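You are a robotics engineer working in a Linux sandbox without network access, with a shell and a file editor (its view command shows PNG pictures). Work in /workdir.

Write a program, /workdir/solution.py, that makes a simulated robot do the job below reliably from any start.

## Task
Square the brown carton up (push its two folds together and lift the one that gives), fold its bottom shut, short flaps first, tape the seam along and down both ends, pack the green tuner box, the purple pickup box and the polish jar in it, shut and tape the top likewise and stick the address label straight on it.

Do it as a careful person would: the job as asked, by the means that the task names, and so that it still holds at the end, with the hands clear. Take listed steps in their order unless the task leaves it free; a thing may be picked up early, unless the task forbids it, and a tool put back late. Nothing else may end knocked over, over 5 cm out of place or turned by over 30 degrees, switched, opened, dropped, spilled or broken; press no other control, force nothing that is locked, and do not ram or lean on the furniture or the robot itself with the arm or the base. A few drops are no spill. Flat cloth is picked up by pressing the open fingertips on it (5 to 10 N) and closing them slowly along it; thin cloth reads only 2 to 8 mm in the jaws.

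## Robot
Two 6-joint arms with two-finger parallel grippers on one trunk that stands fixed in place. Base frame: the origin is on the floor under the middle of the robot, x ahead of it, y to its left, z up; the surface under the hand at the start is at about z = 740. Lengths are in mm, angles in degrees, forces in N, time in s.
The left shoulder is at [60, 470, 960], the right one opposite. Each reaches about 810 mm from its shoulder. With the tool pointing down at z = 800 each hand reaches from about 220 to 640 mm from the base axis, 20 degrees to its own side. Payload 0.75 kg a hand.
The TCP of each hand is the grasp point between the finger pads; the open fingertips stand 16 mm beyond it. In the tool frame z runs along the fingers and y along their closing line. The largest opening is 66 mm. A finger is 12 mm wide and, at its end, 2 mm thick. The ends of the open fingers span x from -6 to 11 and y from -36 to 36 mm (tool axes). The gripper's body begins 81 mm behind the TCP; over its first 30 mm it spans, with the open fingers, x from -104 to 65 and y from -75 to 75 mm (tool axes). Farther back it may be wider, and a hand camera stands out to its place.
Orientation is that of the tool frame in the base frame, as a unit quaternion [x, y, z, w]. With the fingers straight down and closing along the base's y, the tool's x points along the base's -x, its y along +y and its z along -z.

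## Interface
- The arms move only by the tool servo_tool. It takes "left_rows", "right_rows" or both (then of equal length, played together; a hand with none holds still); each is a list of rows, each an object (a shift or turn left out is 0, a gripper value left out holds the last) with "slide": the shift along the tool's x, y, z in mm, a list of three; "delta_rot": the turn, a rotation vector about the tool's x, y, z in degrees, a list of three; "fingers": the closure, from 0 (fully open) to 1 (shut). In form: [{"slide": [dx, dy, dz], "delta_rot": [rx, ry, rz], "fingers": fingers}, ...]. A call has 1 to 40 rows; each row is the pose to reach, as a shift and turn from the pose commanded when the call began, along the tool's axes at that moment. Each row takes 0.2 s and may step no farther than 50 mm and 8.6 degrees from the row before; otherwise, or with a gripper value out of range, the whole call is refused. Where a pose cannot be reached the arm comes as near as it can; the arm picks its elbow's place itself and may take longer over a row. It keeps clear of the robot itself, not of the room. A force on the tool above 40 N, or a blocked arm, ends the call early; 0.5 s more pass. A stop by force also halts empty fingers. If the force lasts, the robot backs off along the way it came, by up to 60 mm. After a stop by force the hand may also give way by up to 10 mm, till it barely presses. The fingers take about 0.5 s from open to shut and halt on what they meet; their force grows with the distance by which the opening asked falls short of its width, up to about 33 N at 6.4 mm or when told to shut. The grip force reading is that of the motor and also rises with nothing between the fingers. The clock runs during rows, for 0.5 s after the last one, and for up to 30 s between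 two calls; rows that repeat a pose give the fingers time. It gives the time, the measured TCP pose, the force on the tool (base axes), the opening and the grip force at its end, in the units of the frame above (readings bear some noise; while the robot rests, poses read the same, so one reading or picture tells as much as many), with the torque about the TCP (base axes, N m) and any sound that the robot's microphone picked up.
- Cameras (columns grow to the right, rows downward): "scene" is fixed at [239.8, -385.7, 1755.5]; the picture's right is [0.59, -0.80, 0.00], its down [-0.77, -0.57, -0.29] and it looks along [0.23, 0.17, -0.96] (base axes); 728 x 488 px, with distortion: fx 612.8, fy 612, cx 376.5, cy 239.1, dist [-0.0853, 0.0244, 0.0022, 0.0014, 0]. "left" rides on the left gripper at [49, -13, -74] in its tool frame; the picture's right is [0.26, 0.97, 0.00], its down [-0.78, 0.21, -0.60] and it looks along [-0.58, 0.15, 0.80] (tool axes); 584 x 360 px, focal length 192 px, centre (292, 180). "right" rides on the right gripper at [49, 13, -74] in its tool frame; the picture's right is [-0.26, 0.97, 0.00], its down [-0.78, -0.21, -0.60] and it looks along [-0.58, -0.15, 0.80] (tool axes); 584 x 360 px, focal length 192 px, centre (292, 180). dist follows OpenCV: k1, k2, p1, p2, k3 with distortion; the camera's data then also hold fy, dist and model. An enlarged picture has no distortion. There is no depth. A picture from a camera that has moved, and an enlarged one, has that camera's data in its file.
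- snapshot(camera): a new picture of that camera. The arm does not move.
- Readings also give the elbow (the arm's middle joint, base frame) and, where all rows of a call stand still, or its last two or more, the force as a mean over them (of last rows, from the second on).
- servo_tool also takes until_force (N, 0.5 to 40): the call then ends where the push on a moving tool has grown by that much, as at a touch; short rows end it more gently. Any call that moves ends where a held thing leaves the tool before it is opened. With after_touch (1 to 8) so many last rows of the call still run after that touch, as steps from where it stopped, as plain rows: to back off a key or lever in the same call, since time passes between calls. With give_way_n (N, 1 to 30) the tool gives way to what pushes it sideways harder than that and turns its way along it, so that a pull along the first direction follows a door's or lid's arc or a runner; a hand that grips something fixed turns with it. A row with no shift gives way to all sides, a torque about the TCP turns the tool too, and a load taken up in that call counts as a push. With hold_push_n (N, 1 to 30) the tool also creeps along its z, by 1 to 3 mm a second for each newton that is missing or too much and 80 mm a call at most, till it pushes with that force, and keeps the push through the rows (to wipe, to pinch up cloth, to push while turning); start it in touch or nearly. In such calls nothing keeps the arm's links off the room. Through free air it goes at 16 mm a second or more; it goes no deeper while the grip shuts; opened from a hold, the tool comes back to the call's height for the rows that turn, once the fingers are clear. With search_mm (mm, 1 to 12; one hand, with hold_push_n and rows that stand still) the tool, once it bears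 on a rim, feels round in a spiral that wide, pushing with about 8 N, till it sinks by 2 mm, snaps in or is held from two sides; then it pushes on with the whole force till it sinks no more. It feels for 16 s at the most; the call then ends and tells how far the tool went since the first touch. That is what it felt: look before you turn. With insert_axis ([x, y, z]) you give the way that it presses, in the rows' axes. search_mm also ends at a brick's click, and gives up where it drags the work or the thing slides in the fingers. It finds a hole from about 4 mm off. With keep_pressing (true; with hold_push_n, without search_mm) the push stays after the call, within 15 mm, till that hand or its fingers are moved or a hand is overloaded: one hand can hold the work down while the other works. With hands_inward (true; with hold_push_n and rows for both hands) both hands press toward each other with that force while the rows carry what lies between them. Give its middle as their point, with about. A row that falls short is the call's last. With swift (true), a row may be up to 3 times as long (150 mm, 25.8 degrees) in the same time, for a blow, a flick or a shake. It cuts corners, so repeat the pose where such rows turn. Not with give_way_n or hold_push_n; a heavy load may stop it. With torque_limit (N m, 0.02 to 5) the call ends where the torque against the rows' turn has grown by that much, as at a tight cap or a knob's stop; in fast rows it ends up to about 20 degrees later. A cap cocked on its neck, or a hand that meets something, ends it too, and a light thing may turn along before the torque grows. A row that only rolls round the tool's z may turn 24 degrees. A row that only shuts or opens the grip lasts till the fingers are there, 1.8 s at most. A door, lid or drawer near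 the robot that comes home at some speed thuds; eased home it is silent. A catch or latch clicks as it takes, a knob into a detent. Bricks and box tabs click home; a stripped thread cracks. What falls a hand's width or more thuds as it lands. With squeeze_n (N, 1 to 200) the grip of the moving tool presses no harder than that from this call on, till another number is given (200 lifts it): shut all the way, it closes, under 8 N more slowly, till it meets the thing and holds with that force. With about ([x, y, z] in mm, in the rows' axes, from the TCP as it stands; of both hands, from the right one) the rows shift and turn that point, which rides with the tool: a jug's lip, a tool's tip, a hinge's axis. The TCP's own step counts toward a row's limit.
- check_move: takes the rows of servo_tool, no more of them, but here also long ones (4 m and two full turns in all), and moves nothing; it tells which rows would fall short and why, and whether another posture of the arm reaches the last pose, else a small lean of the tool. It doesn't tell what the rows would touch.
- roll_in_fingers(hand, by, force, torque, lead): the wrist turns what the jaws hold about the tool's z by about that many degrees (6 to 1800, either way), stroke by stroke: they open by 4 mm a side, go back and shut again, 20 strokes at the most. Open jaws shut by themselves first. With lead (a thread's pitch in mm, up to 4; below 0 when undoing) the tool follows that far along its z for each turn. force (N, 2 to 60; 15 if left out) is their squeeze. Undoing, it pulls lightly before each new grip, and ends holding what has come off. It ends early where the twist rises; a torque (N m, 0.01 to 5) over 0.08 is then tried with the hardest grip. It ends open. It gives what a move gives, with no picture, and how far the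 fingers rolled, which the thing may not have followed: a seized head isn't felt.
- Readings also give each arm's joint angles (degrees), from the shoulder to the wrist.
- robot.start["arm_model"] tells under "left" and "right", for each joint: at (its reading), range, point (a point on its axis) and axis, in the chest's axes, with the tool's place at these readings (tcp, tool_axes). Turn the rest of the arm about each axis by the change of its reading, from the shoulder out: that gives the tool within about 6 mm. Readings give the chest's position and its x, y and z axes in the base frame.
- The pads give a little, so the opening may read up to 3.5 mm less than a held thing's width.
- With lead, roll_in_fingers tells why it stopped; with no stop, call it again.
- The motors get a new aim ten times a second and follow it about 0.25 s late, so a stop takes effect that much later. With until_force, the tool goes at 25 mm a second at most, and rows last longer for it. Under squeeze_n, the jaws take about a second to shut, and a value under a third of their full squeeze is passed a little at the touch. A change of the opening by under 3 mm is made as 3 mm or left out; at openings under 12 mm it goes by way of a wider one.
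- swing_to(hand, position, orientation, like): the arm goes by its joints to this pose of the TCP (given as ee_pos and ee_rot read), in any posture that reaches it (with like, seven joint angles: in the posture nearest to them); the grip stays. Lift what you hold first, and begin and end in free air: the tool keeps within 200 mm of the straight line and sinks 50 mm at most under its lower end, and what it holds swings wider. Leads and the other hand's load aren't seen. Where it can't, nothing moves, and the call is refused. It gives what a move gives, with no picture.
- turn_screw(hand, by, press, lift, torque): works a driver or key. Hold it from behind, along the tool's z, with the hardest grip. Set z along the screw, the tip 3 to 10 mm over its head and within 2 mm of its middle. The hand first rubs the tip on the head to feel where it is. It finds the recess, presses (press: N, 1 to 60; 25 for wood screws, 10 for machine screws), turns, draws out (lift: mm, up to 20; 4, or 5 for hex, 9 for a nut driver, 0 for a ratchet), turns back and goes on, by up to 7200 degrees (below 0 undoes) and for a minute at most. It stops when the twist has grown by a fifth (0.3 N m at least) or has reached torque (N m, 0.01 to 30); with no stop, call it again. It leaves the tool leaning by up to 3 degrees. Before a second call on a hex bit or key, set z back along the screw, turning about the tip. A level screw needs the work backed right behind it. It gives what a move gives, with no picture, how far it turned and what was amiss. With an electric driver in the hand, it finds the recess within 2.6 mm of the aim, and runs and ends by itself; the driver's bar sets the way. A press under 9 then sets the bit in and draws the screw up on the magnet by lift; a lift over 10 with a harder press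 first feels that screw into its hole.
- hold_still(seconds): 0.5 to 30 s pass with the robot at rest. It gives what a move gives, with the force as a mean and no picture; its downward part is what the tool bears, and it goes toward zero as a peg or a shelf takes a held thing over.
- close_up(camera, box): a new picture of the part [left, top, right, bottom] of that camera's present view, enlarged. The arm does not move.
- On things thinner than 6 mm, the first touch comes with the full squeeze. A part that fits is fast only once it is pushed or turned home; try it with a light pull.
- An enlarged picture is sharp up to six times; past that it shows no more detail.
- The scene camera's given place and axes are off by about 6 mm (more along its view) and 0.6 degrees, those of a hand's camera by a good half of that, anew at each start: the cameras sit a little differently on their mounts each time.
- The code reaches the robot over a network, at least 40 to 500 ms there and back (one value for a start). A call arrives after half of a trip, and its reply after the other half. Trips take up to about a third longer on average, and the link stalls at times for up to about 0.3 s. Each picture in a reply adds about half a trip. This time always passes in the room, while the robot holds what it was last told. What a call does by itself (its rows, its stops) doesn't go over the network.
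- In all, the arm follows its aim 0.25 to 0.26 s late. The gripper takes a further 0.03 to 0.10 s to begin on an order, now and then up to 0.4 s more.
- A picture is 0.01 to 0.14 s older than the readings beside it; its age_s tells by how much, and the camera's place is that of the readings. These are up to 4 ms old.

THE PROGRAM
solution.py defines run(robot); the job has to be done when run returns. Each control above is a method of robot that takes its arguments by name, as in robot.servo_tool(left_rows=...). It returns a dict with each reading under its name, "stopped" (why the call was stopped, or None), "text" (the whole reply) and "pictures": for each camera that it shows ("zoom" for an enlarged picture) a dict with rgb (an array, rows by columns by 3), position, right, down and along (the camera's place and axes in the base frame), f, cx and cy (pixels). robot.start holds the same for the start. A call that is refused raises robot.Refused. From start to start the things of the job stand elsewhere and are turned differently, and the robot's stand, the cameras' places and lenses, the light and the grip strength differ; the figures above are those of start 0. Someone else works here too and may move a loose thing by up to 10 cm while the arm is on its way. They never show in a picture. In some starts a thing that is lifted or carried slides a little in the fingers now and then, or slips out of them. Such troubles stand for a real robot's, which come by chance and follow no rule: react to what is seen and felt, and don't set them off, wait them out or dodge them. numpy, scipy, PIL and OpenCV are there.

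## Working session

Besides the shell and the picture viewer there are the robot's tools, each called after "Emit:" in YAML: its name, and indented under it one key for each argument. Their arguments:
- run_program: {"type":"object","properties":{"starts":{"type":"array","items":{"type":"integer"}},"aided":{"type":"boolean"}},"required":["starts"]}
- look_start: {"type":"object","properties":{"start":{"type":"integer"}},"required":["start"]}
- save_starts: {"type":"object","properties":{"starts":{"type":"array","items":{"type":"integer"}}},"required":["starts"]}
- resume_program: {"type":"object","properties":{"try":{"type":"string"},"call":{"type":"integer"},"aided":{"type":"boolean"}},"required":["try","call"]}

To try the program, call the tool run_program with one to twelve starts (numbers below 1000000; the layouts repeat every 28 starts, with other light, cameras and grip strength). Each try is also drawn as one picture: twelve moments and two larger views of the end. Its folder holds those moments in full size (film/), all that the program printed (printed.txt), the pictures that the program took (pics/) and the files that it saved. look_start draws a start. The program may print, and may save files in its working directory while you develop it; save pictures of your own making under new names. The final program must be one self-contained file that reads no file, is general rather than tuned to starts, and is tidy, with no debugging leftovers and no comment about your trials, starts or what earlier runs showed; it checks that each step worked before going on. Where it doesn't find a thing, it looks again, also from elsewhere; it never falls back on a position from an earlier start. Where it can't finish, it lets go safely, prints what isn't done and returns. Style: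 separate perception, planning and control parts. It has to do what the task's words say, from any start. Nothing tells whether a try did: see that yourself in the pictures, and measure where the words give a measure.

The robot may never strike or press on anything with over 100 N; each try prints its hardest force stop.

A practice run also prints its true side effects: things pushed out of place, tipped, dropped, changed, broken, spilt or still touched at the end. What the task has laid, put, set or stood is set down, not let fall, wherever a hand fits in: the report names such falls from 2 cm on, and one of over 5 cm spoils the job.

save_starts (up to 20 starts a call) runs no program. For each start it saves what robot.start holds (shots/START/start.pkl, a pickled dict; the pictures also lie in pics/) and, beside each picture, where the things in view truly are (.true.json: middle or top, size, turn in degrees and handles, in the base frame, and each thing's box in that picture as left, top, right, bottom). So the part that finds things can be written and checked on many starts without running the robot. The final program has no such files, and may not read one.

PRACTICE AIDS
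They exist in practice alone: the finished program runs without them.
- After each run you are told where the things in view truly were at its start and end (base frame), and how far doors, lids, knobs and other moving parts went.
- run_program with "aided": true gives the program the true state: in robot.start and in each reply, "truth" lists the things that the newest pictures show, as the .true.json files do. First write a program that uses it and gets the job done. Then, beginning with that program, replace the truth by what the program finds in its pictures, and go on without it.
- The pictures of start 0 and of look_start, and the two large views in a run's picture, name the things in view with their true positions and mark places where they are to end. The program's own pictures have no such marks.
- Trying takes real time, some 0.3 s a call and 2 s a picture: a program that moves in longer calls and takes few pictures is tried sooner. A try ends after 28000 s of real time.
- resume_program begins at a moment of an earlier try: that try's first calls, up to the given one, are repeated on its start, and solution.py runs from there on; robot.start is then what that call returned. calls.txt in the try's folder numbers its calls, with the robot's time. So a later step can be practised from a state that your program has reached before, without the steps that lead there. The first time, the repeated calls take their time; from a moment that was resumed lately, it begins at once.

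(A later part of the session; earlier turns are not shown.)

```bash
cd /workdir; ls; ls runs | tail -20; wc dev/*.py; cat mk.py all.sh
```

```text
__pycache__
all.sh
dev
dev_ctx9
dry.py
lg.sh
mk.py
mk.sh
names.py
pics
runs
shots
sim.sh
solution.py
start0
tmp
076_start5
077_start18
077_start44
077_start47
077_start5
078_start18
078_start44
078_start47
078_start5
079_start10
079_start12
079_start18
079_start20
079_start44
079_start47
079_start5
079_start9
080_start10
081_start10
082_start10
   370   1856  13762 dev/base.py
   253   1157   8617 dev/base_old.py
    26     71   1550 dev/bird.py
    27     88   1311 dev/camerr.py
   132    574   7622 dev/dbg.py
    13     26    530 dev/dry_more.py
    18     33    853 dev/e1.py
     6      9    241 dev/e2.py
    11     29    600 dev/e3.py
    12     31    632 dev/e4.py
    35    101   2038 dev/e5.py
    18     62   1963 dev/e6.py
    23     59   1421 dev/e7.py
    16     62   1285 dev/e8.py
     6     27    385 dev/ed.py
   210   1440  11789 dev/eye.py
   183   1237   9407 dev/find.py
    48    150   3009 dev/fitcam.py
    27    117   1831 dev/fitcam2.py
    32     93   1680 dev/fitj.py
    30    100   1604 dev/fitj2.py
    86    555   3881 dev/geo.py
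    20     96   1573 dev/gun0.py
    23     44   1351 dev/gungeo.py
   722   4532  41537 dev/job.py
    16     76    976 dev/lay.py
    19     86   1137 dev/mont.py
    11     22    544 dev/mv.py
   545   4151  27390 dev/plan.py
    10     30    617 dev/plat.py
   185   1026   7201 dev/shape.py
   104    382   6698 dev/sq.py
    49    181   2907 dev/t1.py
    30    121   1771 dev/t2.py
    26     94   1590 dev/t3.py
    13     58   1028 dev/t4.py
    21     84   1245 dev/t5.py
    20     88   1178 dev/t6.py
    13     39    659 dev/t7.py
    22     49   1202 dev/t8.py
    39    125   2177 dev/t9.py
    13     40    719 dev/viewcal.py
    11     40    885 dev/x.py
     7     14    316 dev/x2.py
  3501  19255 180712 total
#!/usr/bin/env python3
"""mk.py stage,stage,... [extra files] [@try_start:stage] [-v] -> solution.py"""
import sys,glob,pickle,base64
files='base shape eye find geo plan job dbg'.split(); res=None; tail=''
for a in sys.argv[2:]:
    if a.startswith('@'): res=a[1:].split(':')
    elif '=' in a:
        n,st=a.split('='); tail+='BY_START[%r]=%r\n'%(tuple(pickle.load(open('/workdir/shots/%s/start.pkl'%n,'rb'))['left_ee_pos']),st.split(','))
    elif a=='-v': tail+='VERBOSE=True\n'
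    else: files.append(a)
src='\n\n'.join(open('/workdir/dev/'+a+'.py').read() for a in files)+'\nSTAGES=%r\n'%sys.argv[1].split(',')+tail
if res:
    t,s=res[0].split('_'); d='/workdir/runs/%03d_start%s'%(int(t),s); best=None
    with open(d+'/states.pkl','rb') as f:
        try:
            while True:
                st=pickle.load(f)
                if st['name']==res[1]: best=st
        except EOFError: pass
    print('resume',d,'state n',best['n'],'first call',open(d+'/calls.txt').readline().strip())
    src+='RESUME=%r\n'%base64.b64encode(pickle.dumps(best))
open('/workdir/solution.py','w').write(src)
compile(src,'solution.py','exec')
#!/bin/bash
./mk.py survey,clear_table,square_up,stand_up,close_flaps,tape,turn_over,move_to_work,pack,close_flaps,tape,label "$@"; ./names.py | grep -E "UNDEF|unknown attrs: \{"
```

```bash
cd /workdir; cat dev/base.py dev/dbg.py
```

```text
import copy
import re
from itertools import accumulate

import numpy as np
import cv2
from scipy.optimize import least_squares
from scipy.spatial.transform import Rotation

HANDS = ('left', 'right')
SIDE = {'left': 1.0, 'right': -1.0}
TABLE = 740.0
X, Y, Z = np.eye(3)


def vec(*a):
    return np.array(a, float)


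def unit(v):
    v = np.asarray(v, float)
    return v / np.linalg.norm(v)


def rot(axis, deg):
    return Rotation.from_rotvec(unit(axis) * np.radians(deg)).as_matrix()


def rotvec(R):
    return np.degrees(Rotation.from_matrix(R).as_rotvec())


def from_rotvec(v):
    return Rotation.from_rotvec(np.radians(v)).as_matrix()


def pose(p=(0, 0, 0), R=None):
    T = np.eye(4)
    T[:3, 3] = p
    if R is not None:
        T[:3, :3] = R
    return T


def inv(T):
    return pose(-T[:3, :3].T @ T[:3, 3], T[:3, :3].T)


def apply(T, P):
    return np.asarray(P, float) @ T[:3, :3].T + T[:3, 3]


def shifted(T, d):
    return pose(T[:3, 3] + d, T[:3, :3])


def aim(along, closing):
    """Tool axes with the fingers along one direction and the jaws' line nearest to another."""
    z = unit(along)
    y = unit(np.asarray(closing, float) - z * np.dot(closing, z))
    return np.column_stack([np.cross(y, z), y, z])


def blend(A, B, t):
    return pose(A[:3, 3] * (1 - t) + B[:3, 3] * t,
                A[:3, :3] @ from_rotvec(t * rotvec(A[:3, :3].T @ B[:3, :3])))


def gap(A, B):
    return np.linalg.norm(A[:3, 3] - B[:3, 3]), np.linalg.norm(rotvec(A[:3, :3].T @ B[:3, :3]))


LOW = vec(-175, -104, 2, -175, -105, -175)
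HIGH = vec(107, 70, 178, 175, 126, 175)
UPPER, FORE, HAND = vec(60, 0, 300), 300.0, 200.0


def rz(d):
    c, s = np.cos(np.radians(d)), np.sin(np.radians(d))
    return np.array([[c, -s, 0], [s, c, 0], [0, 0, 1.0]])


def ry(d):
    c, s = np.cos(np.radians(d)), np.sin(np.radians(d))
    return np.array([[c, 0, s], [0, 1.0, 0], [-s, 0, c]])


def links(hand, q):
    """Frames of the upper arm, the forearm, the wrist and the tool."""
    s = SIDE[hand]
    base = rz(-s * q[0])
    upper = pose((60, 470 * s, 960), base @ ry(q[1]))
    fore = pose(apply(upper, UPPER), base @ ry(q[1] + q[2]))
    wrist = pose(apply(fore, (0, 0, FORE)), fore[:3, :3] @ rz(-s * q[3]) @ ry(q[4]))
    tool = pose(apply(wrist, (0, 0, HAND)), wrist[:3, :3] @ rz(-s * q[5]))
    return upper, fore, wrist, tool


def forward(hand, q):
    return links(hand, q)[3]


def postures(hand, T):
    """Joint angles that give a tool pose, whether within the joints' ranges or not."""
    s = SIDE[hand]
    w = T[:3, 3] - HAND * T[:3, 2] - (60, 470 * s, 960)
    q1 = -s * np.degrees(np.arctan2(w[1], w[0]))
    r, a = np.hypot(w[0], w[1]), np.linalg.norm(UPPER)
    d = np.hypot(r, w[2])
    c = (d * d - a * a - FORE * FORE) / (2 * a * FORE)
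    if abs(c) > 1:
        return []
    bend = np.arccos(c)
    lean = np.arctan2(r, w[2]) - np.arctan2(FORE * np.sin(bend), a + FORE * np.cos(bend))
    crank = np.arctan2(UPPER[0], UPPER[2])
    q2, q3 = np.degrees(lean - crank), np.degrees(bend + crank)
    M = (rz(-s * q1) @ ry(q2 + q3)).T @ T[:3, :3]
    out = []
    for k in (1, -1):
        q5 = k * np.degrees(np.arccos(np.clip(M[2, 2], -1, 1)))
        q4 = np.degrees(np.arctan2(k * M[1, 2], k * M[0, 2]))
        q6 = np.degrees(np.arctan2(k * M[2, 1], -k * M[2, 0]))
        out.append(vec(q1, q2, q3, -s * q4, q5, -s * q6))
    return out


def margin(q):
    return float(np.min(np.minimum(q - LOW, HIGH - q)))


def posture(hand, T):
    """The joint angles for a tool pose, with the wrist bent the usual way if its ranges allow."""
    for q in postures(hand, T):
        if margin(q) > 0:
            return q
    raise Trouble('the %s hand cannot reach' % hand)


def line(A, B, mm=30.0, deg=7.0):
    d, a = gap(A, B)
    n = max(1, int(np.ceil(max(d / mm, a / deg))))
    return [blend(A, B, (i + 1) / n) for i in range(n)]


class Trouble(Exception):
    """A step that did not work."""


def follow(hand, path, q):
    """The joint angles along a path for an arm that begins at q; None where it is out of reach."""
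    out = []
    for T in path:
        qs = postures(hand, T)
        if not qs:
            return None
        q = min(qs, key=lambda c: np.abs(c - q)[3:].sum())
        out.append(q)
    return np.array(out)


def nearest(hand, T, q):
    """The joint angles, not far from q, that give a pose; where it is just out of reach, those that come nearest to it."""
    low, high = np.maximum(LOW + 0.3, (-180, -180, 17, -180, -180, -180)), HIGH - 0.3
    exact = min(postures(hand, T), key=lambda c: np.abs(c - q)[3:].sum(), default=None)
    if exact is not None and (exact >= low).all() and (exact <= high).all() and np.abs(exact - q).max() < 90:
        return exact

    def miss(v):
        D = inv(T) @ forward(hand, v)
        return np.concatenate([apply(D, (0, 0, 16)) - (0, 0, 16), 3 * rotvec(D[:3, :3]), 0.02 * (v - q)])

    found = least_squares(miss, np.clip(q, low + 0.1, high - 0.1), bounds=(low, high), max_nfev=30)
    print('   nearest', hand, I(found.fun[:6]), I(found.x))
    if np.linalg.norm(found.fun[:6]) > 60:
        raise Trouble('the %s hand cannot reach' % hand)
    return found.x


STIFFNESS = vec(2.5, 5.0, 4.0, 1.0, 1.5, 0.5)


def torques(hand, q, loads):
    """Joint torques in N m from forces, each given as (link, point in the link's frame, force)."""
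    frames, s = links(hand, q), SIDE[hand]
    upper, fore, wrist, tool = frames
    axes = np.array([-s * Z, upper[:3, 1], upper[:3, 1], -s * fore[:3, 2], wrist[:3, 1], -s * tool[:3, 2]])
    points = np.array([F[:3, 3] for F in (upper, upper, fore, wrist, wrist, tool)])
    total = np.zeros(6)
    for link, point, force in loads:
        n = (2, 4, 5, 6)[link]
        total[:n] += (axes * np.cross(apply(frames[link], point) - points, force)).sum(1)[:n] / 1000
    return total


WEIGHTS = [(0, (20, 0, 205), -7.75 * Z), (1, (0, 0, 186), -7.16 * Z), (2, (0, 0, 46), -1.13 * Z), (3, (-5, 0, -90), -5.89 * Z)]


def refined(hand, q, position):
    """Joint readings, made to agree with the finer reading of the hand's position."""
    p = forward(hand, q)[:3, 3]
    J = np.column_stack([(forward(hand, q + 0.1 * e)[:3, 3] - p) / 0.1 for e in np.eye(6)])
    return q + J.T @ np.linalg.solve(J @ J.T + np.eye(3), np.asarray(position, float) - p)


class Arm:
    """One arm: where it truly is, where it is wanted, and the order that makes up for offsets, sag and friction."""

    def __init__(self, hand):
        self.hand = hand
        self.offset = np.zeros(6)
        self.bias = np.zeros(6)
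        self.drag = np.zeros(6)
        self.push, self.point, self.load = np.zeros(3), vec(0, 0, 16), []
        self.read = self.want = self.sent = None
        self.in_step = False

    @property
    def q(self):
        return self.read + self.offset

    @property
    def at(self):
        return forward(self.hand, self.q)

    @property
    def goal(self):
        return forward(self.hand, self.want)

    @property
    def lag(self):
        return self.goal[:3, 3] - self.at[:3, 3]

    def stay(self):
        self.want, self.sent, self.drag, self.push = self.q, forward(self.hand, self.read), np.zeros(6), np.zeros(3)
        self.in_step = False

    def order(self, q, drag, push):
        weight = torques(self.hand, q, WEIGHTS)
        sag = vec(0, 0.17, -0.1, 0, 0, 0) - vec(0, 0.25, 0, 0.79, 1.0, 0) * weight
        friction = vec(0.2, 0.56 + 0.07 * abs(weight[1]), 0.4, 0.23, 0.24, 0.2)
        effort = torques(self.hand, q, [(3, self.point, push)] + self.load) / STIFFNESS
        return np.clip(q - self.offset + sag + effort + self.bias + drag * friction, LOW + 0.3, HIGH - 0.3)

    def orders(self, qs, pushes):
        want, drag, out = self.want, self.drag, []
        for q, push in zip(qs, pushes):
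            drag = np.clip(drag + (q - want) / 0.25, -1, 1)
            want = q
            out.append((want, drag, push, forward(self.hand, self.order(q, drag, push))))
        return out


class Rig:
    """The two arms, driven by true poses."""

    def __init__(self, robot):
        self.robot = robot
        self.arm = {h: Arm(h) for h in HANDS}
        self.take(robot.start)
        for arm in self.arm.values():
            arm.stay()

    def take(self, reply):
        short = re.search(r'.*out of reach.*', reply['text'])
        self.reply = reply = dict(reply, stopped=reply.get('stopped') or (short and short.group()))
        for h, arm in self.arm.items():
            arm.read = refined(h, np.delete(np.array(reply[h + '_joint angles'], float), 2), reply[h + '_ee_pos'])
            arm.force = np.array(reply.get(h + '_mean force', reply[h + '_force']), float)
            arm.width = reply[h + '_grip_width']
        return reply

    def goal(self, hand):
        return self.arm[hand].goal

    def at(self, hand):
        return self.arm[hand].at

    def play(self, paths, fingers=None, **options):
        """Takes the hands through their poses, one pose a row."""
        joints = {h: list(accumulate(path, lambda q, T: nearest(h, T, q), initial=self.arm[h].want))[1:] for h, path in paths.items()}
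        return self.drive(joints, fingers, **options)

    def drive(self, joints, fingers=None, push=None, loose=False, **options):
        """Plays joint angles; push gives the force that a hand is to exert at the end, or one for each row."""
        n, plan = max(len(qs) for qs in joints.values()), {}
        for h, qs in joints.items():
            arm = self.arm[h]
            forces = np.asarray((push or {}).get(h, arm.push), float)
            forces = np.linspace(arm.push, forces, n + 1)[1:] if forces.ndim == 1 else forces
            plan[h] = arm.orders(qs + qs[-1:] * (n - len(qs)), forces)
        steps, grips, last = [], [], {h: self.arm[h].sent for h in plan}
        for i in range(n):
            k = max(len(line(last[h], plan[h][i][3], 48.0, 8.3)) for h in plan)
            steps += [{h: (*plan[h][i][:3], blend(last[h], plan[h][i][3], (j + 1) / k)) for h in plan} for j in range(k)]
            grips += [{h: {'fingers': float(np.ravel(f)[min(i, np.size(f) - 1)])} for h, f in (fingers or {}).items()}] * k
            last = {h: plan[h][i][3] for h in plan}
        first = 0
        while first < len(steps):
            part, rows = steps[first:first + 40], {}
            for h in plan:
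                moves = [inv(self.arm[h].sent) @ step[h][3] for step in part]
                rows[h + '_rows'] = [{'slide': D[:3, 3].tolist(), 'delta_rot': rotvec(D[:3, :3]).tolist(), **grip.get(h, {})}
                                     for D, grip in zip(moves, grips[first:])]
            reply = self.take(self.robot.servo_tool(**rows, **options))
            stop = reply['stopped']
            row = re.search(r'row (\d+)', stop or '')
            done = min(int(row.group(1)), len(part)) if row else len(part)
            first += done
            for h in plan:
                arm = self.arm[h]
                arm.want, arm.drag, arm.push, arm.sent = part[done - 1][h]
                if stop and (len(plan) == 1 or h in stop or not row):
                    arm.stay()
            if stop and not (loose and 'left the tool' in stop):
                break
        return reply

    def move(self, hand, *targets, mm=30.0, deg=7.0, fingers=None, push=None, **options):
        path = route(self.goal(hand), targets, mm, deg)
        return self.play({hand: path}, None if fingers is None else {hand: fingers}, push=None if push is None else {hand: push}, **options)

    def touch(self, hand, way, distance, give=4.0, step=3.0):
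        """Steps on from free air till the hand stays behind by give; tells whether it met something."""
        arm, way = self.arm[hand], unit(way)
        least = np.inf
        for _ in range(int(np.ceil(distance / step))):
            self.move(hand, shifted(arm.goal, step * way))
            least = min(least, arm.lag @ way)
            if self.reply['stopped'] or arm.lag @ way > least + give:
                return True
        return False

    def both(self, L, R, mm=30.0, deg=7.0, fingers=None, **options):
        ends = {'left': L, 'right': R}
        n = max(len(line(self.goal(h), T, mm, deg)) for h, T in ends.items())
        return self.play({h: [blend(self.goal(h), T, (i + 1) / n) for i in range(n)] for h, T in ends.items()}, fingers, **options)

    def grip(self, hand, closure, rows=3, **options):
        return self.drive({hand: [self.arm[hand].want] * rows}, {hand: closure}, **options)

    def swing(self, hand, q):
        arm = self.arm[hand]
        drag = np.clip((q - arm.q) / 0.25, -1, 1)
        order = arm.order(q, drag, np.zeros(3))
        T = forward(hand, order)
        try:
            reply = self.take(self.robot.swing_to(hand=hand, position=T[:3, 3].tolist(), like=np.insert(order, 2, 0.0).tolist(),
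                                                  orientation=Rotation.from_matrix(T[:3, :3]).as_quat().tolist()))
        except self.robot.Refused:
            return arm.stay()
        arm.want, arm.drag, arm.push, arm.sent, arm.in_step = q, drag, np.zeros(3), T, True
        if reply['stopped']:
            arm.stay()

    def lower(self, hand, *targets, mm=15.0):
        """Takes a hand down from pose to pose while nothing is in its way; tells whether it got through."""
        return all(not self.move(hand, T, mm=mm)['stopped'] and self.arm[hand].lag[2] > -9 for T in targets)

    def trim(self, hand):
        """In free air: takes what the arm still lags, as under a load, into its later orders."""
        arm = self.arm[hand]
        arm.bias = np.clip(arm.bias + arm.want - arm.q, -6, 6)


def route(A, targets, mm=30.0, deg=7.0):
    path = []
    for B in targets:
        path += line(A, B, mm, deg)
        A = B
    return path
import pickle, time, sys, builtins, base64, traceback
np.set_printoptions(precision=1, suppress=True, linewidth=200)
_log=open('log.txt','w')
def print(*a,**k):
    builtins.print(*a,**k,file=_log); _log.flush()
def I(v): return ','.join('%d'%round(x) for x in v)
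BY_START={}; RESUME=None; STAGES=[]; TRUTH={}; JOB=None; VERBOSE=False
_notes=open('notes.txt','w')
_states=open('states.pkl','wb')
STOPS_SEEN=[]
class Proxy:
    def __init__(s,robot): s._r=robot; s.start=robot.start; s.n=0; s.Refused=getattr(robot,'Refused',KeyError)
    def __getattr__(s,k):
        f=getattr(s._r,k)
        def g(*a,**kw):
            r=f(*a,**kw); s.n+=1
            t=r.get('truth',[]); t=t if isinstance(t,list) else t.get('things',[])
            for x in t: TRUTH[x['name'].replace('brown carton ','').replace(' flap','')]=dict(x,n=s.n)
            if r.get('stopped'):
                print('   !%d %s'%(s.n,r['stopped'][:80]))
                if 'force' in r['stopped']:
                    STOPS_SEEN.append(s.n)
                    if len([n for n in STOPS_SEEN if n>s.n-12])==2: raise Trouble('dev: force stops')
            for l in r['text'].split('\n'):
                if l.startswith('heard'): (l.replace('rip','').strip(', ')!='heard:') and print('   ',s.n,l[:60])
                elif k in('servo_tool','swing_to') and l.strip() and not re.match(r'(left|right)(_| joints allow)|t:|chest|stop',l): print('   note',s.n,l[:200])
            return r
        return g
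def truth(tag='',fresh=True,cam='scene'):
    n0=JOB.rig.robot.n-(0 if fresh else 6)
    if fresh: JOB.rig.robot.snapshot(camera=cam)
    T={k:t for k,t in TRUTH.items() if t['n']>n0}; g=lambda n: '%d'%T[n]['now'] if n in T else '-'; o=[]
    if 'brown carton' in T: t=T['brown carton']; o.append('C %s y%s t%s'%(I(t['centre']),t.get('yaw'),t.get('tilt')))
    o.append('wall '+(g('right wall') if 'right wall' in T else g('left wall')))
    for e in ('bottom','top'):
        v=[g('%s %s'%(k,e)) for k in ('left','right','front','back')]
        if any(x not in '-0' for x in v): o.append(e[0].upper()+'lrfb '+','.join(v))
    print('     ~',tag,'; '.join(o))
def show(tag='',*hands):
    rig=JOB.rig; r=rig.reply; s='[%s] #%d t=%.0f'%(tag,rig.robot.n,r['t'])
    for h in hands or HANDS:
        A=rig.arm[h]
        s+=' | %s %s lag %s F %s w %.0f'%(h[0].upper(),I(apply(A.at,(0,0,16))),I(A.lag),I(A.force),A.width)+(' q '+I(A.q) if margin(A.q)<15 or A.q[2]<45 else '')
    print(s)
def zoom(P,half,cam='scene'):
    v=JOB.sight.view(cam); u=v.project(np.asarray(P,float)); T=v.pose(); h=max(30,half*v.f[0]/max(30,(P-T[:3,3])@T[:3,2])); H,W=v.rgb.shape[:2]; h=min(h,H/2); w=h*W/H
    x,y=np.clip(u[0],w,W-w),np.clip(u[1],h,H-h); JOB.rig.robot.close_up(camera=cam,box=[int(x-w),int(y-h),int(x+w),int(y+h)])
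TRUE={'tape gun':'red tape gun','flat carton':'brown carton'}
def err(t):
    x=TRUTH.get(TRUE.get(t.name,t.name))
    if x is None or t.values is None: return '?'
    p=np.array(x['centre'][:2],float); y=x['yaw']+(90 if t.name in('flat carton','label feeder') else 0)
    if t.name=='tape gun': p=p+(rz(y)@vec(36,8,0))[:2]
    return I([*(t.values[:2]-p),0 if 'jar' in t.name else wrapped(t.values[2]-y,180)])
_locate=locate
def locate(views,thing,middle,reach):
    ok=_locate(views,thing,middle,reach)
    if not ok or VERBOSE: print('   locate #%d'%JOB.rig.robot.n,thing.name,ok,err(thing))
    return ok
def dump(name):
    j=JOB; d={k:v for k,v in j.__dict__.items() if k not in('rig','sight','things')}
    import io
    st=dict(name=name,n=j.rig.robot.n,arms={h:a.__dict__ for h,a in j.rig.arm.items()},optics=j.sight.optics.__dict__,things={k:(t.values,t.z) for k,t in j.things.items()},job=freeze(d),truth=TRUTH)
    pickle.dump(st,_states); _states.flush()
def freeze(x):
    if isinstance(x,dict): return {k:freeze(v) for k,v in x.items()}
    if isinstance(x,list): return [freeze(v) for v in x]
    if type(x).__name__ in('Block','Carton'): return ('obj',type(x).__name__,x.__dict__)
    return x
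def thaw(x):
    if isinstance(x,dict): return {k:thaw(v) for k,v in x.items()}
    if isinstance(x,list): return [thaw(v) for v in x]
    if isinstance(x,tuple) and len(x)==3 and isinstance(x[0],str) and x[0]=='obj':
        o=object.__new__(globals()[x[1]]); o.__dict__.update(x[2]); return o
    return x
def restore(robot,st):
    global JOB
    JOB=j=Job(Proxy(robot))
    if st:
        for h in HANDS: j.rig.arm[h].__dict__.update(st['arms'][h])
        j.sight.optics.__dict__.update(st['optics']); j.__dict__.update(thaw(st['job'])); TRUTH.update(st['truth']); j.rig.robot.n=st['n']
        for k,(v,z) in st['things'].items(): j.things[k].values,j.things[k].z=v,z
    return j
def run(robot):
    j=restore(robot,pickle.loads(base64.b64decode(RESUME)) if RESUME else None)
    for name in BY_START.get(tuple(robot.start['left_ee_pos']),STAGES):
        t=time.process_time()
        try: (globals()[name](j) if name.startswith('x_') else getattr(j,name)())
        except Exception as e:
            print('FAILED',name,'#%d'%j.rig.robot.n,repr(e),' < '.join('%s:%d'%(f.name,f.lineno) for f in traceback.extract_tb(e.__traceback__)[::-1][:5])); truth('end'); show('end')
            builtins.print('FAILED',name,repr(e))
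            if type(robot).__name__=='Mock': raise
            return
        if name=='survey': print('  err',' '.join('%s %s'%(k[:5],err(t)) for k,t in j.things.items() if 'carton' not in k),'carton',true_carton(),'|',j.rig.arm['left'].offset,j.rig.arm['right'].offset)
        truth('%s done #%d t=%.0f cpu %.0f:'%(name,j.rig.robot.n+1,j.rig.reply['t'],time.process_time()-t)); dump(name)
_moves=open('moves.pkl','wb'); _drive=Rig.drive
def _d(self,joints,*a,**k):
    r=_drive(self,joints,*a,**k)
    for h in joints:
        A=self.arm[h]
        if not r['stopped']: pickle.dump(dict(h=h,want=A.want,drag=A.drag,q=A.q,read=A.read,cmd=A.order(A.want,A.drag,A.push),push=A.push,F=A.force,w=A.width,n=self.robot.n,step=joints[h][-1]-joints[h][-2] if len(joints[h])>1 else 0*A.want),_moves); _moves.flush()
    return r
Rig.drive=_d

def true_carton():
    t=TRUTH.get('brown carton'); c=JOB.carton
    if t is None or t['n']<JOB.rig.robot.n-4: return '?'
    p=np.array(t['centre'],float); yaw=t['yaw']+90
    w=TRUTH.get('right wall') or TRUTH.get('left wall'); a=w['now']
    if c.z!=Carton.LYING: p=p+rz(yaw)@vec(88.5*np.sin(np.radians(a)),-85*np.cos(np.radians(a)),0)*(1 if c.z==Carton.BOTTOM_UP else -1)
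    return I([*(c.values[:2]-p[:2]),wrapped(c.values[2]-yaw,180),c.values[3]-a])
_fit_carton=fit_carton; LAST=[]
def fit_carton(*a,**k):
    r=_fit_carton(*a,**k); LAST.append('%.2f'%r[1]); return r
_see=Job.see_carton
def see(self,*a,**k):
    LAST.clear()
    try: return _see(self,*a,**k)
    finally: print('   see #%d'%self.rig.robot.n,*LAST,I(self.carton.values),'err',true_carton())
Job.see_carton=see

TRIES=3
def show_gun(U):
    rig=JOB.rig; A=rig.arm['right']; g=inv(U)@A.at@inv(JOB.on_gun)
    print('  gun #%d %s phi %.0f lag %s F %s w %.0f'%(rig.robot.n,I(apply(g,ROLLER)),np.degrees(np.arctan2(-g[0,0],-g[2,0])),I(A.lag@U[:3,:3]),I(A.force@U[:3,:3]),A.width),'rip'*JOB.heard('rip'))

def keep(name,views,*extra):
    with open('keep_%s.pkl'%name,'ab') as f: pickle.dump(([{k:(v.__dict__ if k=='optics' else v) for k,v in w.__dict__.items() if k not in('scores','tones')} for w in views],extra),f)

def held_at(tag):
    rig=JOB.rig; rig.robot.snapshot(camera='scene'); t=TRUTH['brown carton']
    print('  held',tag,'C',I(t['centre']),t['yaw'],t['tilt'],*['| %d lag %s F %s'%(apply(rig.at(h),(0,0,16))[2]-t['centre'][2],I(rig.arm[h].lag),I(rig.arm[h].force)) for h in HANDS])
```

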